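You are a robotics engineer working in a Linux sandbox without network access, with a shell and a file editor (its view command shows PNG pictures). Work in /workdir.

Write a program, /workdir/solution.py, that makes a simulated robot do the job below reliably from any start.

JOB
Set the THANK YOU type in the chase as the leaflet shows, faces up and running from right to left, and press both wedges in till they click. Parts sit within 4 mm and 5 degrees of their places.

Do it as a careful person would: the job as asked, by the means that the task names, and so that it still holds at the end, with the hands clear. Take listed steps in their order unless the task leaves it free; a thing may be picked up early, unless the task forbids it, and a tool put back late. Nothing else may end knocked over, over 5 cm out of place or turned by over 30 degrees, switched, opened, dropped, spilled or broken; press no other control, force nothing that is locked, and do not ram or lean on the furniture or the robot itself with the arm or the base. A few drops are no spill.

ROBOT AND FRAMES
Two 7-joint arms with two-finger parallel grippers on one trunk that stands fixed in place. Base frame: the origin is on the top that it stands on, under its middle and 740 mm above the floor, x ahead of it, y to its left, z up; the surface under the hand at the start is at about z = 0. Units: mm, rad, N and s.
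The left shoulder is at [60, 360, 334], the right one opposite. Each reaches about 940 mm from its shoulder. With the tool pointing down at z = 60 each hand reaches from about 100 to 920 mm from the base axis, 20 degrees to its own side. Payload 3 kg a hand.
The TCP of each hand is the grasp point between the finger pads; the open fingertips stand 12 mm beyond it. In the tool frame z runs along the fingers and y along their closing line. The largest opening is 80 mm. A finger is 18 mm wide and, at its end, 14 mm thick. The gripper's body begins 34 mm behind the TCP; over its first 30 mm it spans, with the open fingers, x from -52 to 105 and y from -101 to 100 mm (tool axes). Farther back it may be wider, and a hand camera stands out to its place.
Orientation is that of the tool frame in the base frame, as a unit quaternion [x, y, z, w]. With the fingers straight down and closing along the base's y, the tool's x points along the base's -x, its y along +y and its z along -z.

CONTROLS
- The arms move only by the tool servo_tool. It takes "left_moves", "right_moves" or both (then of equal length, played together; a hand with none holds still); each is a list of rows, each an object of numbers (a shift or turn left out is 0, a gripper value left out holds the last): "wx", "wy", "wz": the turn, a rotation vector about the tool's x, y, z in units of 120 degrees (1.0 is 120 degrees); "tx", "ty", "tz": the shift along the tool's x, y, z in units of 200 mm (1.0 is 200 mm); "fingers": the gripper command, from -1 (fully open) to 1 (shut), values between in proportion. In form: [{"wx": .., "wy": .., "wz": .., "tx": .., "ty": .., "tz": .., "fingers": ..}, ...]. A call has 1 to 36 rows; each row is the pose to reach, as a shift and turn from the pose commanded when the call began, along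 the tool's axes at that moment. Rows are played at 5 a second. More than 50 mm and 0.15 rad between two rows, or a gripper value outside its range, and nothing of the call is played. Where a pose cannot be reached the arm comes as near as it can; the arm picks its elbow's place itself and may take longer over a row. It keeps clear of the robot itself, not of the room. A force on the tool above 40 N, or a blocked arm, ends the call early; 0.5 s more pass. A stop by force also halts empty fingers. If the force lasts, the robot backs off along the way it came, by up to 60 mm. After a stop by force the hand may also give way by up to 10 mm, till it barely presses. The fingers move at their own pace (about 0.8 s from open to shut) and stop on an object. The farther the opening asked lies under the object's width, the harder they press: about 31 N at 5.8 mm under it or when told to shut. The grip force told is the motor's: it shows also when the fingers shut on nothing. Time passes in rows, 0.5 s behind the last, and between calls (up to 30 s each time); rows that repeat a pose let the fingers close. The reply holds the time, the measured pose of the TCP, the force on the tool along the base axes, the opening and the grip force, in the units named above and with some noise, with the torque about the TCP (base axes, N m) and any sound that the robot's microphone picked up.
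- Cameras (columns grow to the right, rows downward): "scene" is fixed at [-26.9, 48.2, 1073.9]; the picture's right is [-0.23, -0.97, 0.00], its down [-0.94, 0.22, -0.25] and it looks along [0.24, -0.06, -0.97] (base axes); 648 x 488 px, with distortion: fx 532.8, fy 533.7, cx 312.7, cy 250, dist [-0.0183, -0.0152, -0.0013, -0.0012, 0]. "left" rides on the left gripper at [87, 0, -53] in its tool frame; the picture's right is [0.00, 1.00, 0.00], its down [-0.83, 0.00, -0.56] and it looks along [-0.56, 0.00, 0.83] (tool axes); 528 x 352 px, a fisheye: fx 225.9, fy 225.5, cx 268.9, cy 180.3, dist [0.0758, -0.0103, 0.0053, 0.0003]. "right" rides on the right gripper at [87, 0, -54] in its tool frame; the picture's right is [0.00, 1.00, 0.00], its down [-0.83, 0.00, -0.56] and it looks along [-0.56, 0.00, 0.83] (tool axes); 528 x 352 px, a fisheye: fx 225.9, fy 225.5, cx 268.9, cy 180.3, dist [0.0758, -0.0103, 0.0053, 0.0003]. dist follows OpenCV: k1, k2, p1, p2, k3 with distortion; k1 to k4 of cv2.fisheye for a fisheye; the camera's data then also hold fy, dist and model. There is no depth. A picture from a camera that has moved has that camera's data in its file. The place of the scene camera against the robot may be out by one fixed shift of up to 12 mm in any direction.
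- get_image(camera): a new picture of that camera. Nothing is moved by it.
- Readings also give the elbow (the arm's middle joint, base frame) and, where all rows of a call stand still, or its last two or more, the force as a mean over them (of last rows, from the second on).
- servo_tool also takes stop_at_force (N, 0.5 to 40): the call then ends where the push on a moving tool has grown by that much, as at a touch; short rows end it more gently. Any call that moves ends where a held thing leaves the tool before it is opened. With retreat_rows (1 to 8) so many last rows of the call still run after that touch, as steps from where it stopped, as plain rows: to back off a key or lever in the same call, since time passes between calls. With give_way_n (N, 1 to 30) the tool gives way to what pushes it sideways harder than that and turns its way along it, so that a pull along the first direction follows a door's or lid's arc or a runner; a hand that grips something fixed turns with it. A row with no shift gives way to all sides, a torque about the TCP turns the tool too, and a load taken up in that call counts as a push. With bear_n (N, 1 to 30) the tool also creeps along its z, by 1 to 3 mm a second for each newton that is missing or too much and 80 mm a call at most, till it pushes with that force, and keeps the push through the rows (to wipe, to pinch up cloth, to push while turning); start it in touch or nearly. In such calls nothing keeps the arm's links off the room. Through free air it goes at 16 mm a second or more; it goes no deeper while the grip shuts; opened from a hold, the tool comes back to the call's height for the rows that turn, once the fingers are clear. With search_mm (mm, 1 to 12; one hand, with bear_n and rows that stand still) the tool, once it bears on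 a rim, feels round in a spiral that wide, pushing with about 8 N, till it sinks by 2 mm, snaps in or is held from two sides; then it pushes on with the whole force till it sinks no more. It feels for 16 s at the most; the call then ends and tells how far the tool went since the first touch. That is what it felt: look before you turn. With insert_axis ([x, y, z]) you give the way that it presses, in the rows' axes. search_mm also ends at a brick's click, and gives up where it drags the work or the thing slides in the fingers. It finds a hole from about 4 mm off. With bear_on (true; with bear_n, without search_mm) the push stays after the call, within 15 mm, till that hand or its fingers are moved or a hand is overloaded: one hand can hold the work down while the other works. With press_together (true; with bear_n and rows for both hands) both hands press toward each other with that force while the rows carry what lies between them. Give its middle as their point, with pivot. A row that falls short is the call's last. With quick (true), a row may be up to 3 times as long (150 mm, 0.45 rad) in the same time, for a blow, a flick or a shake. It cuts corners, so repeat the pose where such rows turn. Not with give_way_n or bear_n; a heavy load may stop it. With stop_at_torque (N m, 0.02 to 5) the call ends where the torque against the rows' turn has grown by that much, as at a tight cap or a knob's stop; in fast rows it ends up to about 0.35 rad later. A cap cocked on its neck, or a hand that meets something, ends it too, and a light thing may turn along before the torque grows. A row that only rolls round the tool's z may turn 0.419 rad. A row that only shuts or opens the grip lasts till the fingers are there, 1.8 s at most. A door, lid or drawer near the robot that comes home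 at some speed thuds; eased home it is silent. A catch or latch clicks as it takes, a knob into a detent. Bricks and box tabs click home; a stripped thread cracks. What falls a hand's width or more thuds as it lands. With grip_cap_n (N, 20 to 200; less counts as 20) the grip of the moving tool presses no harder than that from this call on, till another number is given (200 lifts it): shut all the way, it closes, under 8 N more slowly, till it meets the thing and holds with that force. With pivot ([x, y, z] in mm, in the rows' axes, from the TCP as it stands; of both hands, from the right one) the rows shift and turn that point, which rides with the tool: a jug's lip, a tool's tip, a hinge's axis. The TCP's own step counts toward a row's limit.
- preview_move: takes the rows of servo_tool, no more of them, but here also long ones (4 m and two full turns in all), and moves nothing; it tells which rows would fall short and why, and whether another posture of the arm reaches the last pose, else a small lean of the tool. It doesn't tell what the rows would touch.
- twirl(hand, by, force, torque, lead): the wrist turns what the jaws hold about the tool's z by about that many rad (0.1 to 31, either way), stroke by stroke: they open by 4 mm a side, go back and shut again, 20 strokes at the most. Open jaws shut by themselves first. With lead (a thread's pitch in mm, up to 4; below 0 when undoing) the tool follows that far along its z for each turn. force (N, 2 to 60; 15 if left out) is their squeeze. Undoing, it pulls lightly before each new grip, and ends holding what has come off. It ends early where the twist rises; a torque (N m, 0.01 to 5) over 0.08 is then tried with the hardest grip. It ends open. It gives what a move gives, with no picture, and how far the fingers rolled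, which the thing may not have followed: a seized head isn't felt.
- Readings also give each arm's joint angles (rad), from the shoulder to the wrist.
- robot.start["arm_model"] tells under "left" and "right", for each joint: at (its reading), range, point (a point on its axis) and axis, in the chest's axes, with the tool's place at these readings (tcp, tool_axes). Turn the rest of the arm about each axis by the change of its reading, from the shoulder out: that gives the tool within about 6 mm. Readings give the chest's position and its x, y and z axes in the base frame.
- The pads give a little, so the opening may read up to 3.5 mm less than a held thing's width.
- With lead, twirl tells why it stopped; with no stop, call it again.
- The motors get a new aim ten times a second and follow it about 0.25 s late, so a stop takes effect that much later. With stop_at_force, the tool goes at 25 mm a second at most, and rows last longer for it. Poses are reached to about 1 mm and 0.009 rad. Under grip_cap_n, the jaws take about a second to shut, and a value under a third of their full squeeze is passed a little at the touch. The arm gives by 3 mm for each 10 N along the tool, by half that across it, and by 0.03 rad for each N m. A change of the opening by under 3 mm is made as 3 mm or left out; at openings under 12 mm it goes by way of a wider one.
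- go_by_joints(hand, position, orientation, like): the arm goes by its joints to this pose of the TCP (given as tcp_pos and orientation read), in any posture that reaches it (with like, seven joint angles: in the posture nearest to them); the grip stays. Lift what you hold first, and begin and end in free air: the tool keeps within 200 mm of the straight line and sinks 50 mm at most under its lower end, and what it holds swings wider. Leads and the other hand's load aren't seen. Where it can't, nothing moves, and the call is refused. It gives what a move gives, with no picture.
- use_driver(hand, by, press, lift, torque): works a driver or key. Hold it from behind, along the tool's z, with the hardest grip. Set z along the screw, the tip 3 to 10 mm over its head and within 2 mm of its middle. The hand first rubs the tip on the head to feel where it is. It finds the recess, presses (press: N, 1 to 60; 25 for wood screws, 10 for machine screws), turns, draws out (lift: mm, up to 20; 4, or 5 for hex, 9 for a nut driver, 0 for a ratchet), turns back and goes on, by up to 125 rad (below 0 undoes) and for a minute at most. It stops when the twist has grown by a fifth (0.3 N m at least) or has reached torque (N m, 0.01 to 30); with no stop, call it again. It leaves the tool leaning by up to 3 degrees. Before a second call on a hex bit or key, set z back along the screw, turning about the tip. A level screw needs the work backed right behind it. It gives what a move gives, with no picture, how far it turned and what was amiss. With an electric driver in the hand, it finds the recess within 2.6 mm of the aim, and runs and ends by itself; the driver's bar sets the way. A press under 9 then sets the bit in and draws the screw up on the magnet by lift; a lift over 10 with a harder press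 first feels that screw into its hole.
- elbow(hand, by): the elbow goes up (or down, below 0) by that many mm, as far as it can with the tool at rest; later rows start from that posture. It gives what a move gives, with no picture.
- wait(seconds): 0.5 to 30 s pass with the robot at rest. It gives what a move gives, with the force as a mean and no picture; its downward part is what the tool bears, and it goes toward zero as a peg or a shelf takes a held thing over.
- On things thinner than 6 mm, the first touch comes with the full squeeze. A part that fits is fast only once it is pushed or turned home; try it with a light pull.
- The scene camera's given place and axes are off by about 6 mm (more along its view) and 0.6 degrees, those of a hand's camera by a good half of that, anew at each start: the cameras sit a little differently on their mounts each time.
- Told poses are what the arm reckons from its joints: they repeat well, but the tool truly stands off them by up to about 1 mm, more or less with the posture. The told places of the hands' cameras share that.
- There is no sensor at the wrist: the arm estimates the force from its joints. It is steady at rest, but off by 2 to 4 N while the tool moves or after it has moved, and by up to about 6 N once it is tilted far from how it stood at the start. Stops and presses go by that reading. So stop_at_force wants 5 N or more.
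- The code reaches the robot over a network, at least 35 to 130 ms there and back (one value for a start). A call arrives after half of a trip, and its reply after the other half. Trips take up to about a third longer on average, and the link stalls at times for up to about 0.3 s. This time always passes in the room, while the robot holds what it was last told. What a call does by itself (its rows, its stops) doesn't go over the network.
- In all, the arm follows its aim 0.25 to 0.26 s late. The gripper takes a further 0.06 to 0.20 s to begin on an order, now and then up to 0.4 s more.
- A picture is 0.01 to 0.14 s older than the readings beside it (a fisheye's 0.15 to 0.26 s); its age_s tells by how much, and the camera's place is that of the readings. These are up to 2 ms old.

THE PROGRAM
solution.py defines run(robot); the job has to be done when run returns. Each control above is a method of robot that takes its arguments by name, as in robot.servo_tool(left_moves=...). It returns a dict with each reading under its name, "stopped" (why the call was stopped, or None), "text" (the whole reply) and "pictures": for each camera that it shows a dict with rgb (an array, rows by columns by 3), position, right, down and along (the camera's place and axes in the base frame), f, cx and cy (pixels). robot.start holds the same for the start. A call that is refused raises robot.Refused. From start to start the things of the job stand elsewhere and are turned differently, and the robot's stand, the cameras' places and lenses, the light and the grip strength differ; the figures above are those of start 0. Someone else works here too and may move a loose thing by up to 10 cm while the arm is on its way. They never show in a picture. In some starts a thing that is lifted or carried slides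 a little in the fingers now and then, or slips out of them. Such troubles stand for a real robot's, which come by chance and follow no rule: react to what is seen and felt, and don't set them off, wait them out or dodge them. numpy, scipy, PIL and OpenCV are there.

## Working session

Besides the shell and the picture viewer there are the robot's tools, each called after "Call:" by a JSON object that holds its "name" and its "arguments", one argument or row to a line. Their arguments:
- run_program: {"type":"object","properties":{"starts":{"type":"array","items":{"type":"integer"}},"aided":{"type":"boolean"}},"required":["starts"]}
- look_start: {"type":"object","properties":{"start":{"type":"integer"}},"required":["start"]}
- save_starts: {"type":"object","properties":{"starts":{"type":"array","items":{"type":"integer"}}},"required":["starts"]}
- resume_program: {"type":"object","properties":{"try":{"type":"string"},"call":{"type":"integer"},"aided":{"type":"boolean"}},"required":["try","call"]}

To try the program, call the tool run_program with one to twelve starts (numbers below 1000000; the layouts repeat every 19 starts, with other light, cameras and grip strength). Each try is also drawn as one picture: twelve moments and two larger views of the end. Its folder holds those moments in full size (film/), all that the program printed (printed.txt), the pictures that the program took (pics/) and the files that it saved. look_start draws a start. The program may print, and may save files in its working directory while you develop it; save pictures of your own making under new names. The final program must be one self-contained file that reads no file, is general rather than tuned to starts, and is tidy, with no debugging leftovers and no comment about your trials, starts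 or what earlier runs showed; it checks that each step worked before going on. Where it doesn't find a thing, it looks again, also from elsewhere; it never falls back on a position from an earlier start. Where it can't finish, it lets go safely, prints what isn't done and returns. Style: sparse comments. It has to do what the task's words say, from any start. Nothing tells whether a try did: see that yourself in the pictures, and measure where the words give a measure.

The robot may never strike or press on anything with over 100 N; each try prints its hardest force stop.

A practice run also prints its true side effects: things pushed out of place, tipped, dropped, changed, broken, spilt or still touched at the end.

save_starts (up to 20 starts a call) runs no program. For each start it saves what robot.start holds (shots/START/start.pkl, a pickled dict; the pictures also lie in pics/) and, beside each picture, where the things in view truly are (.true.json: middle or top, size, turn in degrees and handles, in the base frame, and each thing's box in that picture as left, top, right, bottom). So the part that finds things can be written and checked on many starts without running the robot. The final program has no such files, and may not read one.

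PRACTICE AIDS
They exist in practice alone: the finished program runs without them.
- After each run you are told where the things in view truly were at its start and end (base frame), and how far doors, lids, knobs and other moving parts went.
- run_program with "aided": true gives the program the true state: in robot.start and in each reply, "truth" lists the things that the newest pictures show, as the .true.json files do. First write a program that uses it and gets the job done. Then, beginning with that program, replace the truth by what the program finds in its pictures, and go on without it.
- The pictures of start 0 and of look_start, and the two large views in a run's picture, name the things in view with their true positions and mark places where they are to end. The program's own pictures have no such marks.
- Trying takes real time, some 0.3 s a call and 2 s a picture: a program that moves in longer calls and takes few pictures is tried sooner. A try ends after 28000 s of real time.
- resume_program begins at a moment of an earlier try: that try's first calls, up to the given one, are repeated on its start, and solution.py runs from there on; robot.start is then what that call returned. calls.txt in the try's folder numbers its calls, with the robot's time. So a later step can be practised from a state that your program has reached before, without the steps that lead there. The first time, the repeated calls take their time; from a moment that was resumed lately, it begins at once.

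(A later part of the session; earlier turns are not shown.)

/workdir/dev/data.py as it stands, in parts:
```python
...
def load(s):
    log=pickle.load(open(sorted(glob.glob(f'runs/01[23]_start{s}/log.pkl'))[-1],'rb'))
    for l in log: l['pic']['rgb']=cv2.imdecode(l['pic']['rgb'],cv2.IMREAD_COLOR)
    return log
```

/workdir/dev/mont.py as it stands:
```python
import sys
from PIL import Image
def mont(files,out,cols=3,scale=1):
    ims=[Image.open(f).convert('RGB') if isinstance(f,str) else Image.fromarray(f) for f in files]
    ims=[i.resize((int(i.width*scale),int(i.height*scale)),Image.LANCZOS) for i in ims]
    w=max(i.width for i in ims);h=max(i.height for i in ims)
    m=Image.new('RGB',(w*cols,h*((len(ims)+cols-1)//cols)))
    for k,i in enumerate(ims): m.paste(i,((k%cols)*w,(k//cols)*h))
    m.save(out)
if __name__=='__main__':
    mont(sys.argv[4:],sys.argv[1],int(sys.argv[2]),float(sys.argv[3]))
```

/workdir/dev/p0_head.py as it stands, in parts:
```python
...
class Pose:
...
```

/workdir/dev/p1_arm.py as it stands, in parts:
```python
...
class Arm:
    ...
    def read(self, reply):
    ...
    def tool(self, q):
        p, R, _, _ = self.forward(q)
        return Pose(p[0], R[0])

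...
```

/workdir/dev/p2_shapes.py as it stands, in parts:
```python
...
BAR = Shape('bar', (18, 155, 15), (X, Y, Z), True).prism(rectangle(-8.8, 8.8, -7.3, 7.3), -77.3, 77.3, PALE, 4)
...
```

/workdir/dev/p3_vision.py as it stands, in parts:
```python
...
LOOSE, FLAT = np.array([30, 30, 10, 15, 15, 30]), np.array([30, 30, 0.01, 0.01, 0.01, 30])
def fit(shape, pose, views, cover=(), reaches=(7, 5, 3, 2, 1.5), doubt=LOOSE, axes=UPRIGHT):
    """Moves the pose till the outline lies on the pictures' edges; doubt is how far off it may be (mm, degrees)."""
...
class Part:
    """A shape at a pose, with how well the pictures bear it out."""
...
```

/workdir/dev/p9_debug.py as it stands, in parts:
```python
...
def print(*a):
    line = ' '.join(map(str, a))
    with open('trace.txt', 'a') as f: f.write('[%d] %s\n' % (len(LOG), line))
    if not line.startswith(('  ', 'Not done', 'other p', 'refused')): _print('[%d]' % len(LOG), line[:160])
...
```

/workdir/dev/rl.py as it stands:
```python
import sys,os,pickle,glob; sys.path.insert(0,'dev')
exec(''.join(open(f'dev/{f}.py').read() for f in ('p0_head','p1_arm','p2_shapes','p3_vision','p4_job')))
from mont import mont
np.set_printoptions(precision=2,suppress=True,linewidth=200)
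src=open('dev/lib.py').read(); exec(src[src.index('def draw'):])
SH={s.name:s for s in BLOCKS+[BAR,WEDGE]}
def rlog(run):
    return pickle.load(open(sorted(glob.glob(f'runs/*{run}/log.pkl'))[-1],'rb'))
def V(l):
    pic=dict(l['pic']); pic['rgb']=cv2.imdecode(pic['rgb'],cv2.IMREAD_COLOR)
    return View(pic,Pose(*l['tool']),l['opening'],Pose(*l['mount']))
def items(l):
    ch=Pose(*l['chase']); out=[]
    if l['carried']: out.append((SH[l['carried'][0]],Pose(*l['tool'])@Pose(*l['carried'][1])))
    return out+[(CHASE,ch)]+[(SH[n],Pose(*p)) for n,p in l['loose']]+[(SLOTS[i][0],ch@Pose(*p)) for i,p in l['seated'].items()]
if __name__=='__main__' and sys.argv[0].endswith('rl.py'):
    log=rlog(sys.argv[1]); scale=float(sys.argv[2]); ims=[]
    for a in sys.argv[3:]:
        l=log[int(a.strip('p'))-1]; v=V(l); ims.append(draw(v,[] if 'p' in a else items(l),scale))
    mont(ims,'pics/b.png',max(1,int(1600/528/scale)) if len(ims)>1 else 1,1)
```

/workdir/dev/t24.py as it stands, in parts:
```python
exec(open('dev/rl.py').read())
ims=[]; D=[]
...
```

```bash
cd /workdir && cat dev/t24.py; cat > dev/t25.py <<'EOF'
exec(open('dev/rl.py').read())
import re
for f in sorted(glob.glob('runs/02[35]*/log.pkl')+glob.glob('runs/019*/log.pkl')):
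    log=pickle.load(open(f,'rb')); tr=open(f.replace('log.pkl','trace.txt')).read().splitlines()
    for n,l in enumerate(log):
        if l['carried'] and l['carried'][0]=='bar' and any(t.startswith('[%d]       in hand'%(n+1)) for t in tr):
            out=[]
            for k in (n-1,n):
                m=log[k]; v=V(m)
                T=[t for t in m['truth'] if 'spacer' in t['name']]
                if not T: continue
                if k==n: pose=Pose(*m['tool'])@Pose(*m['carried'][1])
                else:
                    c=[Pose(*p) for nm,p in m['loose'] if nm=='bar']
                    if not c: continue
                    pose=min(c,key=lambda p:np.linalg.norm(p.p-m['tool'][0]))
                t=min(T,key=lambda t:np.linalg.norm(pose.p-t['centre'])); ax=pose.R[:,1]
                e0=(pose.p-t['centre'])@ax
                res=[]
                for s in (-8,-4,0,4,8):
                    if k==n: p=fit(BAR,pose+s*ax,[v],(),(9,6,4,3,2,1.5),(3,.3,3,.3,2,.3),v.tool.R)
                    else: p=fit(BAR,pose+s*ax,[v],(),(5,3,2,1.5),FLAT)
                    P=Part(BAR,p,[v]); res.append((P.merit,(p.p-t['centre'])@ax,P.share,P.sharp))
                out.append('%s e0 %5.1f best %5.1f mid %5.1f | '%('hand' if k==n else 'pre ',e0,max(res)[1],res[2][1])+' '.join('%.1f:%d'%(r[1],r[0]) for r in res))
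            print(f[5:16],n+1,'\n      '.join(['']+out))
EOF
python3 dev/t25.py
```

```text
exec(open('dev/rl.py').read())
ims=[]; D=[]
for d in sorted(glob.glob('runs/02[03]_*/log.pkl')+glob.glob('runs/019_*/log.pkl')):
  log=pickle.load(open(d,'rb'))
  for n,l in enumerate(log[:140]):
    if not l['carried'] or SH[l['carried'][0]].plain: continue
    view=V(l); shape=SH[l['carried'][0]]; tool=view.tool; first=tool@Pose(*l['carried'][1]); doubt=(0.5, 0.3, 3, 0.3, 2, 0.3)
    r=[]
    for sh in (shape,shape.body):
        tries=[Part(sh, fit(sh, first + drop * tool.R[:, 2], [view], (), (9, 6, 4, 3, 2, 1.5), doubt, tool.R),[view]) for drop in (0, 5)]
        t=max(tries,key=lambda t:t.merit); e=(tool.inv()@t.pose).offset_from(tool.inv()@first); b=Part(shape.body,t.pose,[view]); r+=[e[2],e[4],b.share,b.sharp]
    D.append(r)
    if abs(r[0]-r[4])>1 or r[3]<.3 or r[7]<.3: print(d[5:-8],n+1,shape.name,np.array(r))
D=np.array(D); print(len(D),np.median(D,0),D.std(0))
019_start15 58 
      pre  e0  -1.1 best  -0.2 mid  -0.2 | -5.0:1859 -1.3:2087 -0.2:2253 -0.1:2207 -0.2:2225
      hand e0  -0.7 best  -0.4 mid  -0.4 | -5.3:1375 -3.3:1387 -0.4:1653 -0.2:1624 5.1:1567
019_start15 101 
      pre  e0  -1.1 best  -1.6 mid  -1.5 | -2.9:1813 -1.6:1957 -1.5:1943 -1.5:1948 -1.2:1952
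      hand e0  -1.2 best  -0.5 mid  -0.5 | -8.3:1197 -2.6:1321 -0.5:1445 2.8:1355 6.8:1268
019_start2/ 53 
      pre  e0   0.3 best   0.5 mid   0.5 | -4.5:1879 0.4:2317 0.5:2346 0.5:2315 0.5:2354
      hand e0   1.4 best   0.6 mid   0.6 | -5.9:1297 0.6:1687 0.6:1681 2.5:1472 6.8:1388
019_start2/ 97 
      pre  e0  -0.8 best   2.0 mid   0.9 | -3.5:1951 0.0:2150 0.9:2182 0.9:2184 2.0:2284
      hand e0   1.2 best   1.1 mid   1.0 | -5.0:470 0.6:621 1.0:639 1.1:644 8.5:477
019_start6/ 61 
      pre  e0  -0.1 best  -0.4 mid  -0.4 | -3.1:1070 -0.4:1270 -0.4:1261 -0.5:1262 -0.4:1268
      hand e0   0.1 best  -0.3 mid  -0.3 | -3.1:1050 -0.3:1223 -0.3:1203 4.8:1011 8.8:963
019_start6/ 73 
      pre  e0  -0.9 best   0.9 mid   0.4 | -11.4:1745 -11.4:1746 0.4:1803 0.9:1804 6.5:1639
      hand e0   1.0 best   0.1 mid   0.1 | -7.0:1148 0.1:1401 0.1:1398 2.2:1207 5.2:1110
019_start6/ 82 
      pre  e0   1.0 best  -0.2 mid  -0.2 | -0.2:2089 -0.2:2087 -0.2:2082 -0.3:2079 9.0:1589
      hand e0   2.0 best   0.9 mid   0.9 | -5.9:863 0.9:1039 0.9:1080 6.2:858 10.2:845
019_start6/ 92 
      pre  e0  -0.4 best   0.5 mid   0.5 | -5.5:1623 0.5:1917 0.5:1915 0.5:1909 0.5:1913
      hand e0   0.9 best   0.3 mid   0.2 | -6.3:638 0.3:701 0.2:661 1.7:618 5.1:547
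019_start6/ 98 
      pre  e0  -0.0 best   0.5 mid   0.4 | -8.0:1660 0.5:1951 0.4:1936 0.3:1940 1.1:1932
      hand e0   0.5 best   0.4 mid   0.3 | -7.8:879 -3.8:858 0.3:1017 0.4:1021 3.9:885
019_start6/ 104 
      pre  e0  -1.0 best  -1.0 mid  -1.0 | -9.0:1717 -1.0:2047 -1.0:2034 -1.0:2046 -0.0:1929
      hand e0  -0.3 best  -0.5 mid  -0.5 | -8.6:751 -4.5:744 -0.5:938 -0.4:937 2.9:710
019_start6/ 147 
      pre  e0   5.1 best  -8.5 mid   2.9 | -8.5:1792 2.6:1780 2.9:1729 38.3:499 30.8:631
      hand e0  -0.9 best   0.4 mid   0.4 | -8.4:1839 -4.3:1899 0.4:2204 0.8:2025 7.8:1833
019_start6/ 151 
      pre  e0  -1.3 best  -1.0 mid  -1.0 | -1.2:1992 -1.0:2003 -1.0:1984 -1.0:1994 9.8:1665
      hand e0  -1.2 best  -0.1 mid  -0.2 | -3.9:859 -5.1:925 -0.2:1123 -0.1:1147 6.9:1020
019_start6/ 155 
      pre  e0   0.1 best  -0.4 mid  -0.4 | -2.1:1961 -0.4:2050 -0.4:2060 -0.4:2052 5.6:1764
      hand e0  -2.2 best  -0.7 mid  -0.7 | -10.1:830 -2.3:927 -0.7:997 -0.7:1099 6.1:886
019_start6/ 159 
      pre  e0  -0.3 best  -0.5 mid  -0.4 | -0.5:1987 -0.4:1980 -0.4:1977 -0.4:1982 -0.5:1979
      hand e0  -0.9 best   0.1 mid   0.1 | -3.6:927 -4.5:948 0.1:1118 0.1:1124 7.5:916
019_start6/ 163 
      pre  e0  -0.1 best  -0.5 mid  -0.5 | -2.1:1917 -0.5:2059 -0.5:2067 -0.5:2079 -0.5:2071
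      hand e0   0.3 best   0.2 mid   0.9 | -2.6:946 0.2:1115 0.9:1072 4.1:933 8.1:899
019_start6/ 167 
      pre  e0  -0.1 best  -1.6 mid  -0.7 | -1.6:2039 -0.7:2029 -0.7:2034 -0.7:2030 4.8:1756
      hand e0  -2.0 best  -0.6 mid  -0.6 | -5.4:935 -1.8:971 -0.6:1139 -0.6:1137 5.7:903
019_start6/ 171 
      pre  e0   0.1 best  -0.3 mid  -0.3 | -2.4:1763 -0.3:1969 -0.3:1968 -0.3:1979 9.8:1677
      hand e0  -1.8 best  -0.8 mid  -0.9 | -4.4:934 -6.0:937 -0.9:1099 -0.8:1117 6.0:915
019_start6/ 175 
      pre  e0   0.2 best  -0.4 mid  -0.4 | -2.7:1821 -0.4:2018 -0.4:2013 -0.4:2009 11.6:1586
      hand e0  -2.2 best  -0.7 mid  -0.7 | -5.0:900 -5.9:892 -0.7:1096 -0.7:1116 6.2:876
019_start6/ 179 
      pre  e0   0.2 best  -0.7 mid  -0.7 | -2.5:1812 -0.7:1970 -0.7:1982 -0.7:1978 8.2:1678
      hand e0  -2.2 best  -0.9 mid  -0.9 | -8.0:721 -5.0:730 -0.9:1111 -0.4:895 5.7:752
019_start6/ 183 
      pre  e0  -0.4 best  -0.7 mid  -0.7 | -3.6:1786 -0.9:2007 -0.7:2010 -0.7:2009 -0.8:2004
      hand e0  -1.7 best  -1.1 mid  -0.5 | -4.6:960 -1.1:1134 -0.5:1120 -0.5:1114 6.0:926
019_start6/ 187 
      pre  e0   0.1 best  -0.4 mid  -0.4 | -2.5:1843 -0.4:1995 -0.4:1999 -0.3:1992 0.1:1940
      hand e0  -1.6 best  -0.1 mid  -0.1 | -4.8:883 -5.3:912 -0.1:1074 -0.1:1078 6.7:913
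019_start6/ 191 
      pre  e0  -0.2 best  -0.8 mid  -0.8 | -2.5:1864 -0.8:1998 -0.8:2011 -0.8:2006 9.0:1739
      hand e0  -2.1 best  -0.5 mid  -0.5 | -5.1:827 -5.9:859 -0.5:1070 -0.5:1072 6.0:860
019_start6/ 195 
      pre  e0   0.5 best   0.1 mid   0.1 | -0.3:2050 0.1:2077 0.1:2080 0.1:2079 4.6:1719
      hand e0   0.1 best  -0.1 mid  -0.1 | -2.6:998 -0.1:1140 -0.1:1136 4.1:908 8.1:928
019_start6/ 199 
      pre  e0  -0.1 best  -1.0 mid  -1.0 | -1.9:1890 -1.0:1941 -1.0:1941 -1.0:1944 5.5:1697
      hand e0  -1.9 best  -0.4 mid  -0.4 | -5.1:914 -1.5:974 -0.4:1133 -0.4:1030 6.3:916
019_start6/ 203 
      pre  e0   0.0 best  -0.9 mid  -0.9 | -0.9:2048 -0.9:2037 -0.9:2031 -0.9:2035 4.9:1780
      hand e0  -1.5 best  -0.4 mid  -0.4 | -9.5:661 -1.5:751 -0.4:811 -0.3:809 6.9:796
019_start6/ 207 
      pre  e0   0.4 best  -0.3 mid  -0.3 | -1.4:1918 -0.3:1985 -0.3:2000 -0.2:1972 6.1:1742
      hand e0  -2.0 best  -0.8 mid  -0.8 | -5.0:926 -5.9:925 -0.8:1061 -0.8:1051 6.2:924
019_start6/ 211 
      pre  e0  -0.6 best  -1.2 mid  -1.1 | -1.2:2029 -1.1:2020 -1.1:2026 -1.1:2028 7.4:1743
      hand e0  -1.9 best  -0.5 mid  -0.5 | -4.4:942 -1.3:1071 -0.5:1117 -0.5:1097 6.4:869
019_start6/ 215 
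      pre  e0  -0.0 best  -0.6 mid  -0.6 | -2.1:1868 -0.6:2004 -0.6:2005 -0.6:2002 7.9:1705
      hand e0  -1.8 best  -0.5 mid  -0.5 | -4.7:767 -5.5:901 -0.5:1062 0.2:958 6.5:878
019_start6/ 219 
      pre  e0   0.1 best  -0.8 mid  -0.7 | -1.5:1994 -0.8:2037 -0.7:2035 -0.8:2032 4.0:1752
      hand e0  -1.6 best  -0.6 mid  -0.6 | -4.8:833 -6.1:822 -0.6:1061 -0.6:1096 6.0:867
019_start6/ 223 
      pre  e0  -0.0 best  -0.9 mid  -0.9 | -2.8:1794 -0.9:1978 -0.9:1980 -0.8:1961 -0.9:1984
      hand e0  -2.1 best  -0.7 mid  -0.7 | -5.9:821 -1.5:1077 -0.7:1181 -0.7:1191 6.2:1026
019_start6/ 227 
      pre  e0  -0.1 best  -0.5 mid  -0.6 | -1.8:1956 -0.5:2056 -0.6:2045 -0.5:2047 -0.5:2060
      hand e0  -2.0 best  -1.0 mid  -1.0 | -4.6:882 -6.2:908 -1.0:1083 -0.9:1074 5.8:861
019_start6/ 231 
      pre  e0  -0.1 best  -0.8 mid  -0.8 | -1.1:1982 -0.7:1980 -0.8:1987 -0.6:1973 7.9:1727
      hand e0  -2.1 best  -0.5 mid  -0.5 | -6.1:621 -2.5:706 -0.5:981 -0.5:965 6.0:747
019_start6/ 235 
      pre  e0   0.4 best  -0.1 mid  -0.2 | -0.2:2010 -0.2:2004 -0.2:2023 -0.1:2025 4.2:1712
      hand e0  -1.7 best  -0.5 mid  -0.5 | -4.6:937 -0.8:1097 -0.5:1122 -0.5:1124 6.5:922
019_start6/ 239 
      pre  e0   0.1 best  -0.1 mid   0.1 | -2.1:1870 -0.0:1972 0.1:1989 0.0:1971 -0.1:2003
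      hand e0  -1.7 best  -0.3 mid  -0.3 | -6.3:627 -2.0:723 -0.3:936 -0.3:877 6.3:740
019_start6/ 243 
      pre  e0   0.1 best  -0.2 mid  -0.2 | -1.8:1916 -0.2:2080 -0.2:2085 -0.2:2086 2.6:1905
      hand e0  -0.8 best  -0.7 mid   0.0 | -3.6:926 -0.7:1143 0.0:1101 0.0:1093 7.1:888
019_start6/ 247 
      pre  e0  -0.5 best  -1.4 mid  -1.4 | -1.9:2012 -1.4:2031 -1.4:2036 -1.4:2036 9.2:1749
      hand e0  -1.8 best  -0.7 mid  -0.7 | -4.7:773 -1.6:952 -0.7:992 -0.7:987 6.4:820
019_start6/ 251 
      pre  e0  -0.8 best  -1.5 mid  -1.5 | -2.4:1928 -1.5:1980 -1.5:1983 -1.5:1981 7.2:1683
      hand e0  -2.0 best  -1.5 mid  -0.8 | -4.8:912 -1.5:1125 -0.8:1092 -0.8:1087 6.3:883
019_start6/ 255 
      pre  e0  -0.0 best  -0.6 mid  -0.7 | -2.8:1868 -0.7:2061 -0.7:2065 -0.6:2071 -0.7:2064
      hand e0  -1.7 best  -0.3 mid  -0.3 | -5.6:694 -5.8:663 -0.3:1040 -0.3:1033 6.3:796
019_start6/ 259 
      pre  e0   0.1 best  -0.7 mid  -0.7 | -1.8:1874 -0.7:2010 -0.7:2005 -0.7:2011 4.0:1713
      hand e0  -1.9 best  -0.4 mid  -0.4 | -9.3:849 -1.4:1002 -0.4:1047 -0.4:973 6.8:1000
019_start6/ 263 
      pre  e0   0.1 best  -0.6 mid  -0.6 | -2.3:1838 -0.6:2013 -0.6:2018 -0.6:2020 3.5:1703
      hand e0  -1.7 best  -0.6 mid  -0.6 | -4.6:868 -1.2:1038 -0.6:1142 -0.6:1153 6.4:951
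019_start6/ 267 
      pre  e0  -0.5 best  -1.0 mid  -1.0 | -2.8:1822 -1.2:2001 -1.0:2016 -1.0:2013 7.1:1725
      hand e0  -1.7 best  -0.3 mid  -0.3 | -4.9:794 -5.1:810 -0.3:1027 -0.3:1025 6.5:927
019_start6/ 271 
      pre  e0  -0.0 best  -0.4 mid  -0.4 | -1.7:1913 -0.4:2029 -0.4:2032 -0.4:2040 -0.4:2035
      hand e0   0.3 best  -0.1 mid   0.5 | -3.0:946 -0.1:1091 0.5:1078 4.1:901 8.0:854
019_start6/ 275 
      pre  e0  -0.3 best  -0.9 mid  -0.9 | -3.2:1862 -0.9:2090 -0.9:2094 -0.9:2084 4.9:1784
      hand e0  -2.0 best  -0.7 mid  -0.8 | -10.0:886 -1.1:1111 -0.8:1098 -0.7:1115 6.0:928
019_start6/ 279 
      pre  e0   0.0 best  -0.2 mid  -0.2 | -3.3:1773 -0.4:2022 -0.2:2028 -0.3:2012 8.0:1740
      hand e0  -1.8 best  -0.8 mid  -0.8 | -4.7:904 -1.3:1072 -0.8:1077 -0.8:1099 6.5:982
019_start6/ 283 
      pre  e0  -0.5 best  -1.1 mid  -1.1 | -1.3:2083 -1.1:2098 -1.1:2102 -1.0:2090 4.7:1768
      hand e0  -2.3 best  -0.7 mid  -0.7 | -5.0:850 -1.8:931 -0.7:1117 -0.7:1117 5.8:851
019_start6/ 287 
      pre  e0   0.1 best  -0.5 mid  -0.4 | -2.2:1848 -0.4:2022 -0.4:2017 -0.5:2042 4.7:1718
      hand e0  -2.1 best  -0.9 mid  -0.9 | -5.0:772 -5.8:765 -0.9:1039 -0.9:1037 6.2:870
019_start6/ 291 
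      pre  e0   0.3 best  -0.2 mid  -0.2 | -1.4:1998 -0.1:2053 -0.2:2044 -0.1:2054 -0.2:2057
      hand e0  -1.8 best  -0.8 mid  -0.1 | -4.9:868 -1.1:1054 -0.1:1082 -0.8:1122 6.5:878
019_start6/ 295 
      pre  e0   0.2 best  -0.6 mid  -0.6 | -2.0:1842 -0.6:1973 -0.6:1969 -0.6:1974 9.3:1740
      hand e0  -1.7 best  -0.7 mid  -0.7 | -5.4:657 -1.4:1054 -0.7:1165 -0.7:1137 6.5:937
019_start6/ 299 
      pre  e0  -0.4 best  -1.1 mid  -1.1 | -1.2:1983 -1.1:2007 -1.1:2003 -1.1:2000 7.8:1765
      hand e0  -2.0 best  -0.9 mid  -0.9 | -6.3:628 -6.0:659 -0.9:960 -0.9:954 6.1:890
019_start6/ 303 
      pre  e0  -0.0 best  -0.5 mid  -0.5 | -2.6:1807 -0.4:1985 -0.5:1995 -0.6:1992 -0.5:2000
      hand e0  -2.0 best  -1.0 mid  -1.0 | -5.2:929 -5.7:931 -1.0:1097 -1.0:1087 6.3:902
019_start6/ 307 
      pre  e0  -0.4 best  -0.9 mid  -0.9 | -1.6:2005 -1.0:2037 -0.9:2039 -1.0:2037 3.7:1762
      hand e0  -1.9 best  -0.6 mid  -0.6 | -4.6:925 -1.8:963 -0.6:1120 -0.6:1101 5.8:892
019_start6/ 311 
      pre  e0   0.1 best  -0.7 mid  -0.7 | -2.2:1836 -0.7:2024 -0.7:2019 -0.7:2018 7.9:1729
      hand e0  -2.0 best  -0.9 mid  -0.9 | -4.7:937 -6.4:931 -0.9:1150 -0.9:1153 5.6:901
019_start6/ 315 
      pre  e0   0.1 best  -0.5 mid  -0.5 | -1.4:2030 -0.5:2060 -0.5:2055 -0.4:2060 8.1:1754
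      hand e0  -1.8 best  -1.0 mid  -0.5 | -4.2:918 -1.0:1098 -0.5:1079 -0.5:1071 6.3:896
019_start6/ 319 
      pre  e0   0.2 best   0.1 mid   0.1 | -1.4:1968 0.1:2082 0.1:2088 0.1:2083 0.1:2074
      hand e0  -0.4 best  -0.5 mid   0.2 | -3.6:950 -0.5:1141 0.2:1111 3.2:1004 7.2:942
019_start6/ 323 
      pre  e0   0.2 best  -0.4 mid  -0.4 | -2.0:1794 -0.4:1949 -0.4:1949 -0.4:1941 -0.3:1946
      hand e0  -1.9 best  -0.7 mid  -0.7 | -5.1:900 -2.1:924 -0.7:1137 -0.7:1151 6.3:896
019_start6/ 327 
      pre  e0  -0.3 best  -1.0 mid  -0.9 | -1.0:2055 -0.9:2040 -0.9:2037 -0.9:2039 4.9:1726
      hand e0  -1.5 best  -0.2 mid  -0.2 | -9.6:837 -5.6:876 -0.2:1177 -0.2:1193 6.6:899
019_start6/ 331 
      pre  e0  -0.0 best  -0.7 mid  -0.7 | -1.8:1959 -0.8:2064 -0.7:2075 -0.8:2066 5.1:1763
      hand e0  -1.9 best  -0.8 mid  -0.8 | -5.5:797 -1.7:904 -0.8:1005 -0.8:1111 6.4:880
019_start6/ 335 
      pre  e0   0.3 best  -0.3 mid  -0.3 | -0.4:1984 -0.3:1971 -0.3:1987 -0.3:1970 6.0:1715
      hand e0  -1.1 best  -0.1 mid  -0.1 | -4.3:895 -0.4:1093 -0.1:1117 -0.0:1099 7.1:892
019_start6/ 339 
      pre  e0   0.2 best  -0.3 mid  -0.5 | -2.2:1870 -0.7:1935 -0.5:1943 -0.6:1936 -0.3:1949
      hand e0  -1.7 best  -0.7 mid  -0.7 | -5.5:689 -0.8:1006 -0.7:1037 -0.7:1041 6.6:861
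019_start6/ 343 
      pre  e0   0.6 best   0.3 mid   0.3 | -1.6:1860 0.3:2048 0.3:2055 0.3:2049 6.7:1719
      hand e0  -0.5 best  -0.7 mid   0.0 | -9.0:876 -0.7:1140 0.0:1086 3.0:977 7.0:918
019_start6/ 347 
      pre  e0   0.1 best  -0.6 mid  -0.6 | -1.7:1971 -0.6:2029 -0.6:2023 -0.6:2023 5.3:1737
      hand e0  -2.0 best  -0.8 mid  -0.8 | -5.2:827 -5.2:856 -0.8:1027 -0.8:1053 6.3:865
019_start6/ 351 
      pre  e0   0.3 best  -0.2 mid  -0.2 | -0.3:1995 -0.2:1968 -0.2:2004 -0.2:2001 -0.3:1999
      hand e0  -1.9 best  -0.6 mid  -0.6 | -5.5:784 -5.8:791 -0.6:1041 -0.6:1046 6.3:787
019_start6/ 355 
      pre  e0  -0.4 best  -0.5 mid  -0.5 | -3.4:1846 -0.5:2056 -0.5:2063 -0.5:2060 12.4:1636
      hand e0  -1.7 best  -1.1 mid  -1.1 | -4.5:876 -5.3:920 -1.1:1095 2.7:934 6.6:982
019_start6/ 359 
      pre  e0  -0.0 best  -0.4 mid  -0.4 | -2.7:1771 -0.4:2016 -0.4:2007 -0.4:2017 7.9:1691
      hand e0  -1.7 best  -1.1 mid  -0.7 | -4.5:911 -1.1:1091 -0.7:1073 0.0:973 6.0:845
019_start6/ 363 
      pre  e0   0.0 best  -0.3 mid  -0.1 | -0.3:2116 -0.1:2103 -0.1:2106 -0.1:2106 8.3:1724
      hand e0   0.2 best   0.3 mid   0.4 | -7.8:890 0.3:1074 0.4:1071 4.2:927 8.2:856
019_start6/ 367 
      pre  e0  -0.5 best  -1.0 mid  -0.9 | -2.9:1840 -1.0:2019 -0.9:2017 -0.9:2010 6.5:1694
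      hand e0  -1.8 best  -0.6 mid  -0.6 | -5.5:625 -6.1:694 -0.6:897 -0.6:880 6.1:735
019_start6/ 371 
      pre  e0   0.6 best  -0.1 mid  -0.1 | -0.8:2004 -0.1:2036 -0.1:2034 -0.2:2033 8.5:1740
      hand e0  -1.5 best  -0.3 mid  -0.3 | -4.6:863 -5.2:929 -0.3:1123 -0.3:1132 6.9:955
019_start6/ 375 
      pre  e0  -0.1 best  -0.7 mid  -0.7 | -3.6:1789 -0.7:1969 -0.7:1982 -0.7:1973 7.9:1674
      hand e0  -1.5 best  -0.2 mid  -0.2 | -5.0:883 -6.0:858 -0.2:1126 -0.2:1127 6.1:823
019_start6/ 379 
      pre  e0   0.0 best  -0.6 mid  -0.6 | -0.5:1914 -0.6:1915 -0.6:1916 -0.6:1922 8.2:1639
      hand e0  -2.0 best  -0.9 mid  -0.9 | -9.7:859 -1.0:1120 -0.9:1134 -0.9:1110 6.4:994
019_start6/ 383 
      pre  e0   0.3 best   0.0 mid  -0.1 | -2.5:1807 -0.1:2019 -0.1:2019 -0.2:2021 0.0:2031
      hand e0  -1.8 best  -0.6 mid  -0.6 | -5.5:612 -2.4:705 -0.6:838 -0.6:837 6.1:662
019_start6/ 387 
      pre  e0   0.1 best  -0.2 mid  -0.2 | -1.9:1898 -0.2:2046 -0.2:2045 -0.2:2048 7.5:1748
      hand e0  -1.7 best  -0.6 mid  -0.6 | -5.5:713 -5.8:696 -0.6:1038 -0.6:1024 6.5:885
019_start6/ 391 
      pre  e0   0.4 best  -0.3 mid  -0.3 | -0.6:2026 -0.4:2041 -0.3:2052 -0.3:2056 9.7:1723
      hand e0  -1.8 best  -0.1 mid  -0.1 | -4.5:827 -5.7:812 -0.1:1103 -0.1:1138 6.3:861
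019_start6/ 395 
      pre  e0  -0.2 best  -0.5 mid  -0.6 | -0.7:1980 -0.5:1998 -0.6:1996 -0.5:1991 5.5:1710
      hand e0  -1.8 best  -0.9 mid  -0.8 | -5.5:855 -0.9:1115 -0.8:1103 -0.8:1106 6.6:858
019_start6/ 399 
      pre  e0   0.2 best  -0.2 mid  -0.2 | -2.4:1830 -0.2:2034 -0.2:2029 -0.2:2030 -0.3:2028
      hand e0  -1.0 best   0.0 mid   0.0 | -4.9:673 -0.4:963 0.0:971 3.3:828 7.3:791
019_start6/ 403 
      pre  e0  -0.2 best  -0.8 mid  -0.8 | -2.0:1924 -0.9:1990 -0.8:1999 -0.8:1997 7.8:1706
      hand e0  -2.0 best  -0.5 mid  -0.5 | -4.5:873 -2.0:942 -0.5:1104 -0.4:1090 6.3:878
019_start6/ 407 
      pre  e0   0.2 best  -0.3 mid  -0.3 | -0.7:2040 -0.3:2045 -0.3:2036 -0.3:2038 4.3:1745
      hand e0  -1.6 best  -0.3 mid  -0.3 | -5.2:804 -4.9:880 -0.3:1097 -0.3:1082 6.7:867
019_start6/ 411 
      pre  e0  -0.3 best  -0.9 mid  -0.9 | -2.8:1840 -0.9:2017 -0.9:2013 -0.9:2015 4.0:1735
      hand e0  -2.2 best  -1.0 mid  -1.0 | -5.0:797 -6.3:846 -1.0:1012 -1.0:959 5.9:833
019_start6/ 415 
      pre  e0   0.2 best  -0.2 mid  -0.2 | -2.0:1860 -0.2:2000 -0.2:2003 -0.2:1989 10.1:1707
      hand e0  -1.7 best  -0.2 mid  -0.2 | -4.8:797 -1.1:929 -0.2:1103 -0.2:1082 6.4:874
019_start6/ 419 
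      pre  e0  -0.3 best  -0.6 mid  -0.6 | -3.5:1702 -0.6:1986 -0.6:1982 -0.6:1982 6.6:1750
      hand e0  -1.9 best  -1.0 mid  -1.0 | -4.5:938 -1.0:1151 -1.0:1133 -1.0:1135 6.3:927
019_start6/ 423 
      pre  e0  -0.5 best  -0.9 mid  -1.0 | -3.0:1859 -1.0:2034 -1.0:2034 -0.9:2045 5.3:1782
      hand e0  -1.9 best  -0.8 mid  -0.8 | -4.9:833 -5.7:878 -0.8:1095 -0.8:1094 6.2:839
019_start6/ 427 
      pre  e0  -0.0 best  -0.8 mid  -0.8 | -0.9:1980 -0.8:1985 -0.8:1982 -0.8:1995 7.9:1663
      hand e0  -1.4 best  -0.3 mid  -0.3 | -5.3:578 -5.4:781 -0.3:897 0.3:875 6.8:803
019_start6/ 431 
      pre  e0   0.1 best  -0.3 mid  -0.3 | -0.6:2058 -0.3:2074 -0.3:2069 -0.3:2077 6.4:1712
      hand e0   0.3 best  -0.0 mid   0.7 | -2.5:945 -0.0:1113 0.7:1065 4.2:921 8.1:872
019_start6/ 435 
      pre  e0  -0.3 best  -0.9 mid  -1.0 | -2.3:1876 -1.0:1980 -1.0:1983 -0.9:1985 7.7:1650
      hand e0  -1.9 best  -0.5 mid  -0.5 | -4.7:938 -6.3:940 -0.5:1172 -0.5:1159 5.7:927
019_start6/ 439 
      pre  e0   0.2 best  -0.2 mid  -0.2 | -2.1:1769 -0.2:1944 -0.2:1947 -0.2:1961 -0.2:1944
      hand e0  -1.8 best  -0.7 mid  -0.7 | -5.1:801 -1.4:990 -0.7:1023 -0.7:1102 6.5:795
019_start6/ 443 
      pre  e0  -0.5 best  -1.1 mid  -1.1 | -2.3:1960 -1.1:2030 -1.1:2027 -1.1:2026 -1.1:2025
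      hand e0  -1.5 best  -0.3 mid  -0.4 | -9.3:804 -4.5:860 -0.4:1081 -0.3:1086 6.7:867
019_start6/ 447 
      pre  e0  -0.4 best  -0.9 mid  -0.9 | -0.8:2004 -0.8:2006 -0.9:2013 -0.8:1997 8.0:1720
      hand e0  -1.5 best  -0.6 mid  -0.6 | -4.9:838 -1.6:975 -0.6:988 -0.6:987 6.8:831
019_start6/ 451 
      pre  e0   0.2 best   0.3 mid   0.3 | -1.4:1954 0.2:2106 0.3:2118 0.3:2107 3.9:1844
      hand e0   0.1 best  -0.6 mid   0.1 | -2.8:897 -0.6:1112 0.1:1059 4.0:906 8.0:849
019_start6/ 455 
      pre  e0  -0.4 best  -0.9 mid  -0.9 | -2.5:1946 -0.9:2104 -0.9:2103 -0.9:2095 7.5:1802
      hand e0  -2.1 best  -0.8 mid  -0.8 | -6.0:646 -6.0:607 -0.8:862 -0.8:862 5.7:745
019_start6/ 459 
      pre  e0  -0.0 best  -0.6 mid  -0.6 | -1.6:1948 -0.6:2007 -0.6:2002 -0.6:2006 4.5:1724
      hand e0  -2.0 best  -1.0 mid  -1.0 | -4.9:819 -1.9:948 -1.0:1012 -1.0:1016 5.8:941
019_start6/ 463 
      pre  e0  -0.1 best  -0.4 mid  -0.4 | -2.3:1835 -0.4:2032 -0.4:2028 -0.4:2027 5.4:1757
      hand e0  -1.7 best  -0.2 mid  -0.2 | -6.0:592 -2.7:638 -0.2:915 -0.2:898 6.7:889
019_start8/ 53 
      pre  e0  -0.5 best  -0.6 mid  -0.6 | -0.6:2727 -0.6:2726 -0.6:2727 -0.6:2730 0.1:2722
      hand e0  -0.5 best  -0.8 mid  -0.8 | -8.5:1157 -3.8:1184 -0.8:1406 -0.8:1414 2.7:1211
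019_start8/ 83 
      pre  e0  -0.4 best  -0.4 mid  -0.4 | -0.5:2660 -0.4:2677 -0.4:2666 -0.4:2654 -0.4:2662
      hand e0   0.4 best  -1.4 mid   1.2 | -3.4:1560 -1.4:1845 1.2:1808 4.3:1563 8.0:1499
023_start10 66 
      pre  e0  -0.4 best   0.1 mid   0.2 | -8.4:1771 0.1:2256 0.2:2251 0.2:2253 7.6:1729
      hand e0   0.6 best   8.5 mid  -0.0 | -7.5:490 -3.5:590 -0.0:683 4.5:728 8.5:775
023_start10 104 
      pre  e0  -0.5 best  -0.7 mid   0.4 | -0.7:2270 0.5:2099 0.4:2104 0.4:2198 -1.0:2120
      hand e0   0.7 best   0.3 mid  -0.3 | -2.4:2721 -1.2:2708 -0.3:2703 0.3:2755 8.7:2376
023_start10 108 
      pre  e0   0.8 best   1.0 mid   1.0 | -4.5:925 -0.2:1082 1.0:1106 5.1:849 9.4:813
      hand e0   1.0 best   0.7 mid   0.7 | -3.4:165 0.7:267 0.7:276 2.9:191 8.6:131
023_start11 57 
      pre  e0   0.5 best   0.2 mid   0.2 | -1.9:847 -0.4:897 0.2:930 0.1:926 0.1:926
      hand e0  -0.3 best   0.2 mid   0.1 | -7.0:323 0.0:499 0.1:508 0.2:520 7.8:357
023_start11 99 
      pre  e0   0.2 best  -0.1 mid  -0.1 | -3.4:1637 -0.2:1813 -0.1:1823 2.4:1685 6.1:1582
      hand e0   0.2 best   0.3 mid   0.3 | -6.0:474 0.3:705 0.3:684 0.3:705 8.2:489
023_start14 53 
      pre  e0  -1.2 best  -1.9 mid  -1.9 | -8.7:1566 -1.9:1889 -1.9:1832 -1.9:1891 7.6:1599
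      hand e0  -1.2 best   1.4 mid   1.3 | -9.0:1365 -5.1:1520 1.3:1861 1.4:1885 6.9:1700
023_start14 57 
      pre  e0   0.9 best   0.9 mid   0.9 | -2.8:2389 0.9:2756 0.9:2756 0.9:2729 0.9:2758
      hand e0   0.9 best  -0.1 mid   0.5 | -4.7:1218 -0.1:1373 0.5:1341 1.3:1335 7.8:1087
025_start12 53 
      pre  e0   0.5 best   0.6 mid   0.6 | 0.7:1579 0.6:1583 0.6:1579 0.6:1574 0.7:1578
      hand e0  -0.1 best   0.1 mid   0.1 | -2.6:1139 0.1:1414 0.1:1420 0.2:1420 6.3:1085
025_start12 60 
      hand e0  -0.7 best   0.8 mid   0.8 | -7.2:482 -3.0:530 0.8:650 0.8:620 6.9:437
025_start12 90 
      pre  e0  -0.0 best  -0.1 mid   0.2 | -0.2:1874 -0.1:1916 0.2:1857 0.3:1893 0.4:1893
      hand e0   0.7 best   0.0 mid   1.4 | -1.9:626 0.0:703 1.4:669 4.7:560 8.7:495
025_start16 57 
      pre  e0   0.3 best   0.4 mid   0.4 | -9.0:1976 0.4:2460 0.4:2452 0.4:2458 1.5:2279
      hand e0   0.2 best   0.7 mid   0.7 | -7.6:1191 -3.7:1232 0.7:1487 0.6:1453 4.0:1259
025_start16 91 
      pre  e0   0.6 best   0.3 mid   0.3 | 16.6:1341 0.3:2209 0.3:2154 0.3:2177 0.2:2103
      hand e0   0.1 best   4.3 mid   1.9 | -2.4:1681 -0.9:1801 1.9:1857 4.3:1873 5.5:1783
025_start17 57 
      pre  e0  -6.8 best  -0.3 mid  -3.1 | -10.3:2043 -6.3:2167 -3.1:2274 -0.3:2514 -0.3:2521
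      hand e0  -4.1 best  -0.8 mid  -0.8 | -8.0:310 -3.3:346 -0.8:435 -0.8:427 3.9:294
025_start18 62 
      pre  e0  -0.4 best  -0.3 mid  -0.3 | -3.9:1924 -0.6:2175 -0.3:2205 -0.3:2224 -0.3:2203
      hand e0  -0.7 best   0.4 mid   0.5 | -7.8:343 -3.6:403 0.5:506 0.4:524 7.1:353
025_start25 70 
      pre  e0   0.7 best   0.7 mid   0.7 | 0.6:1402 0.6:1418 0.7:1418 0.7:1401 7.6:984
      hand e0   0.1 best   0.4 mid   0.4 | -3.4:1257 0.3:1468 0.4:1473 2.7:1305 5.4:1232
025_start25 77 
      pre  e0   0.7 best   0.5 mid   0.5 | -0.7:2607 0.7:2582 0.5:2613 0.5:2618 0.5:2606
      hand e0   0.5 best   0.0 mid   0.0 | -2.7:364 -0.0:466 0.0:474 4.0:407 8.1:341
025_start25 107 
      pre  e0   1.0 best   0.6 mid   0.7 | -0.1:1699 0.6:1778 0.7:1763 0.6:1734 0.8:1745
      hand e0   1.2 best   0.9 mid   1.4 | -2.0:183 0.9:250 1.4:231 4.4:192 8.4:156
025_start3/ 59 
      pre  e0  -0.7 best  -0.0 mid  -0.0 | -7.4:1803 -0.6:1936 -0.0:2000 0.0:1980 3.5:1791
      hand e0  -1.2 best   0.9 mid   0.9 | -9.3:1274 -4.8:1331 0.9:1520 0.9:1464 3.8:1367
025_start3/ 89 
      pre  e0  -0.5 best  -0.3 mid  -0.3 | -2.3:2458 0.8:2572 -0.3:2662 0.8:2570 3.6:2581
      hand e0  -0.1 best   7.7 mid  -0.3 | -8.3:867 -4.3:954 -0.3:980 3.7:1001 7.7:1065
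025_start32 57 
      pre  e0   0.3 best   0.4 mid   0.4 | 0.4:1536 0.4:1587 0.4:1547 0.4:1594 4.9:1233
      hand e0   1.1 best   1.1 mid   1.1 | -2.9:679 1.0:818 1.1:868 5.1:689 10.2:586
025_start32 91 
      pre  e0  -0.9 best  -0.4 mid  -0.4 | -0.4:2163 -0.4:2156 -0.4:2154 -0.3:2156 12.8:1546
      hand e0  -0.5 best  -1.1 mid  -1.2 | -9.0:1876 -1.3:2176 -1.2:2206 -1.1:2212 7.0:1773
025_start32 95 
      pre  e0   0.5 best   0.4 mid   0.4 | -2.8:2275 0.4:2475 0.4:2471 0.4:2473 0.4:2477
      hand e0   0.5 best   0.1 mid   0.2 | -3.9:577 0.1:699 0.2:687 4.5:515 8.5:424
025_start33 53 
      pre  e0  -0.9 best  -0.7 mid  -0.7 | -5.5:2430 -0.7:2786 -0.7:2815 -0.7:2781 10.2:2101
      hand e0  -0.9 best   0.4 mid   0.5 | -9.0:1845 0.4:2204 0.5:2198 0.5:2192 7.0:1977
025_start33 57 
      pre  e0  -0.0 best  -0.4 mid  -0.4 | -2.7:1942 -0.4:2116 -0.4:2104 -0.4:2115 3.2:1935
      hand e0  -0.5 best   0.6 mid   0.5 | -4.1:359 0.5:493 0.5:493 0.6:507 7.5:345
025_start33 124 
      pre  e0   0.3 best   0.6 mid   0.9 | -29.3:1261 1.2:2159 0.9:2166 0.6:2200 -7.4:1775
      hand e0  -0.0 best  -0.8 mid  -0.7 | -8.3:2075 -0.8:2358 -0.7:2240 3.7:2102 7.7:1948
025_start33 128 
      pre  e0  -0.1 best  -0.2 mid  -0.2 | -1.3:2367 -0.2:2462 -0.2:2461 -0.2:2468 6.2:2131
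      hand e0   0.4 best   0.9 mid   0.9 | -3.3:372 0.4:472 0.9:512 4.4:353 8.5:285
025_start4/ 53 
      pre  e0   0.5 best   0.9 mid   0.9 | -8.7:2060 0.9:2745 0.9:2744 0.9:2748 4.8:2407
      hand e0   0.5 best   0.5 mid   0.5 | -6.6:1295 -0.7:1408 0.5:1612 1.0:1610 6.2:1324
025_start4/ 83 
      pre  e0  -1.0 best  -1.6 mid  -1.4 | -1.6:2649 -1.5:2637 -1.4:2647 -1.4:2645 7.0:2093
      hand e0  -1.2 best   1.2 mid   1.2 | -4.3:274 0.6:328 1.2:369 1.2:353 6.7:165
025_start5/ 53 
      pre  e0  -0.1 best  -0.3 mid  -0.3 | -3.7:1686 -0.4:1799 -0.3:1823 -0.3:1824 -0.3:1812
      hand e0  -0.6 best  -0.3 mid  -0.3 | -5.7:324 -2.0:369 -0.3:455 -0.3:466 9.3:233
025_start5/ 91 
      pre  e0  -0.1 best   0.0 mid   0.1 | -4.1:1132 0.0:1352 0.1:1343 0.0:1337 6.2:1052
      hand e0  -0.5 best  -0.1 mid  -0.1 | -6.6:215 -1.7:289 -0.1:323 3.5:261 7.5:202
025_start7/ 53 
      pre  e0   0.7 best   0.3 mid   0.3 | -0.5:1871 0.3:1916 0.3:1926 0.3:1914 0.3:1933
      hand e0   0.8 best   0.6 mid   0.6 | -3.6:270 0.4:393 0.6:413 4.8:290 8.8:229
025_start7/ 83 
      pre  e0   0.4 best  -0.5 mid  -0.5 | -0.5:1993 -0.5:1995 -0.5:1999 -0.5:1991 3.1:1719
      hand e0  -1.0 best  -0.6 mid  -0.6 | -9.8:1236 -3.3:1389 -0.6:1496 2.7:1402 3.7:1317
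025_start9/ 73 
      pre  e0   1.7 best   0.4 mid   0.4 | -72.3:884 0.5:2063 0.4:2102 0.4:2099 -44.8:1157
      hand e0   0.1 best   0.4 mid   0.4 | -5.5:1858 -2.4:2004 0.4:2081 2.3:1967 4.6:1913
025_start9/ 139 
      pre  e0  -1.3 best  -1.7 mid  -1.6 | -1.8:2117 -1.6:2120 -1.6:2126 -1.7:2139 6.9:1651
      hand e0  -1.3 best  -0.8 mid  -0.9 | -5.1:519 -1.8:639 -0.9:635 -0.8:649 6.5:461
```

```bash
cd /workdir && grep -v "chase \[" runs/025_start33/trace.txt | grep -v "sits\|pre-grasp\|in hand" | cut -c1-170 | sed -n 28,75p; grep -v "chase \[" runs/025_start18/trace.txt | grep -v "sits\|pre-grasp\|in hand" | cut -c1-170 | tail -8
```

```text
[61] other posture [ 1.   0.3  0.   2.4 -0.   0.4 -0.5] [ 1.2  0.6 -0.   1.9  0.   0.6 -0.3]
[61] Setback: stopped (left hand): the held thing left the tool; the commanded pose is now the measured one
[67] no look from there: no free way for the right arm
[67]   audit [0, 1, 2, 3, 4, 5] wedge(222,-356) wedge(189,-410) flower(132,184) bar(326,-526) O(416,23) U(126,20) Y(397,128) bar(304,-138) heart(309,-54)
[69]     seen bar [ 300.  -161.    25.6] yaw -87 tilt 80 0.85 0.81 rival 0.63 2 | true spacer bar [-7.   9.  10.6] yaw 90 tilt 0
[69]     bar set 14.0 move
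[70] Setback: the bar is not where it was
[73] no look from there: no free way for the right arm
[73]   audit [0, 1, 2, 3, 4, 5] wedge(222,-356) wedge(189,-410) flower(132,184) bar(326,-526) O(416,23) U(126,20) Y(397,128) heart(310,-54) bar(301,-163)
[80]     seen heart [311.1 -54.5  20. ] yaw -92 tilt 149 0.94 0.70  2 | true heart ornament [0.1 0.5 0. ] yaw 86 tilt 150
[80]     heart set 14.0 move
[82]       put down [0.3 0.  0.2] None
[84]     seen heart [ 101.4 -170.    20.2] yaw 37 tilt 89 0.81 0.48  2 | true heart ornament [1.4 0.  1.2] yaw 180 tilt 90
[85]     seen heart [ 101.5 -169.8   20. ] yaw -109 tilt 89 0.80 0.53 rival 0.79 3 | true heart ornament [1.5 0.2 1. ] yaw 180 tilt 90
[85]     heart set 14.0 move
[87]       put down [ 0.  -0.4  0.8] None
[89]     seen heart [ 129.9 -139.4   16.9] yaw -117 tilt 90 0.74 0.67  2 | true heart ornament [-0.1 -1.4 -2.1] yaw 46 tilt 90
[89]     heart set 14.0 move
[91]       put down [-0.2 -0.4  0.1] None
[93]     seen heart [ 162.4 -170.2   19.2] yaw 168 tilt 91 0.70 0.56  2 | true heart ornament [0.4 0.8 0.2] yaw 0 tilt 90
[93]     heart set 14.0 move
[95]       put down [ 0.8 -0.8 -0.4] None
[97]     seen heart [ 131.6 -136.8   11.5] yaw -178 tilt 0 0.82 0.78  2 | true heart ornament [ 0.6  0.2 -0.5] yaw 180 tilt 0
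[97]     heart set 1.0 
[99]       seat [-0.3  0.2 -0.5] None [-2.8  4.3 -1.8]
[102]     seen Y [396.2 129.3  19.5] yaw -84 tilt 0 0.79 0.62 rival 0.64 2 | true letter y block [ 0.2  0.3 -0.5] yaw -86 tilt 0
[102]     Y set 0.0 
[104]       seat [-0.2 -0.2 -0.1] None [-2.9 -0.5 -2. ]
[107]     seen O [416.7  23.1  19.5] yaw -49 tilt 0 0.74 0.62 rival 0.61 2 | true letter o block [-0.3  0.1 -0.5] yaw -52 tilt 0
[107]     O set 1.1 
[109]       seat [-0.5 -0.1  0. ] None [-1.2  2.2  0.7]
[112]     seen U [125.9  24.4  11.5] yaw -142 tilt 0 0.88 0.69 rival 0.59 2 | true letter u block [-0.1  0.4 -0.5] yaw -144 tilt 0
[112]     U set 3.8 
[112] refused left [-0.7  0.4  1.8  2.8 -0.5  0.5 -1.3] [-0.4  0.6  1.3  2.8 -1.2  0.3 -0.5] [139.6  27.7 126. ] [132.  29.  85.] it found no way there; nothing moved
[112] refused left [-0.7  0.6  1.7  2.9 -0.9  0.5 -0.6] [-0.4  0.6  1.3  2.8 -1.2  0.3 -0.5] [131.9  28.3 135.1] [132.  29.  85.] it found no way there; nothing moved
[114]       seat [ 0.2  0.6 -0.4] None [-2.5  2.1  0.4]
[117]     seen flower [133.2 183.5  11.5] yaw -94 tilt 0 0.86 0.83 rival 0.54 2 | true flower ornament [ 0.2  0.5 -0.5] yaw 85 tilt 0
[117]     flower set 2.4 
[119]       seat [-0.3  0.  -0.3] None [-0.5  0.3  0.6]
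[122]     seen bar [ 327.1 -526.5   14. ] yaw -63 tilt 7 1.00 0.79 rival 0.84 2 | true spacer bar [ 0.1  0.5 -1. ] yaw -64 tilt 6
[122]     bar set 5.7 move
[123] other posture [ 0.8 -0.   0.4  2.9 -0.3  0.8 -0.1] [ 1.2 -0.   0.   2.9 -0.3  0.8 -0.1]
[124]       put down [0.2 0.9 1.3] stopped in row 18 (right hand): the force on the tool changed by as much as was asked; the commanded pose now lies on the row's line, a
[126]     seen bar [ 163.2 -201.1    7.5] yaw -89 tilt 0 0.97 0.86 rival 0.46 2 | true spacer bar [ 1.2 -0.1 -0.5] yaw 90 tilt 0
[126]     bar set 1.6 
[128]       seat [-0.8  0.   0.2] None [-0.6  1.8  0.3]
[131]     seen wedge [ 223.5 -355.3   16. ] yaw -122 tilt 89 0.95 0.81 rival 0.90 2 | true locking wedge [ 0.5 -0.3  0. ] yaw 56 tilt 90
[131]     wedge set 14.0 move
[116] Setback: there is no way to take the bar
[118]     seen bar [ 211.2 -335.6   15.4] yaw 80 tilt 0 0.91 0.86 rival 0.80 2 | true spacer bar [ 0.2  0.4 -0.6] yaw 80 tilt 0
[118]     bar set 9.0 
[118] Setback: there is no way to take the bar
[118] Not done: the bar is not set.
[118] Not done: the wedge is not set.
[118] Not done: the wedge is not set.
[118] end: seated 11 clicked 0 time 968 cpu 235
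```

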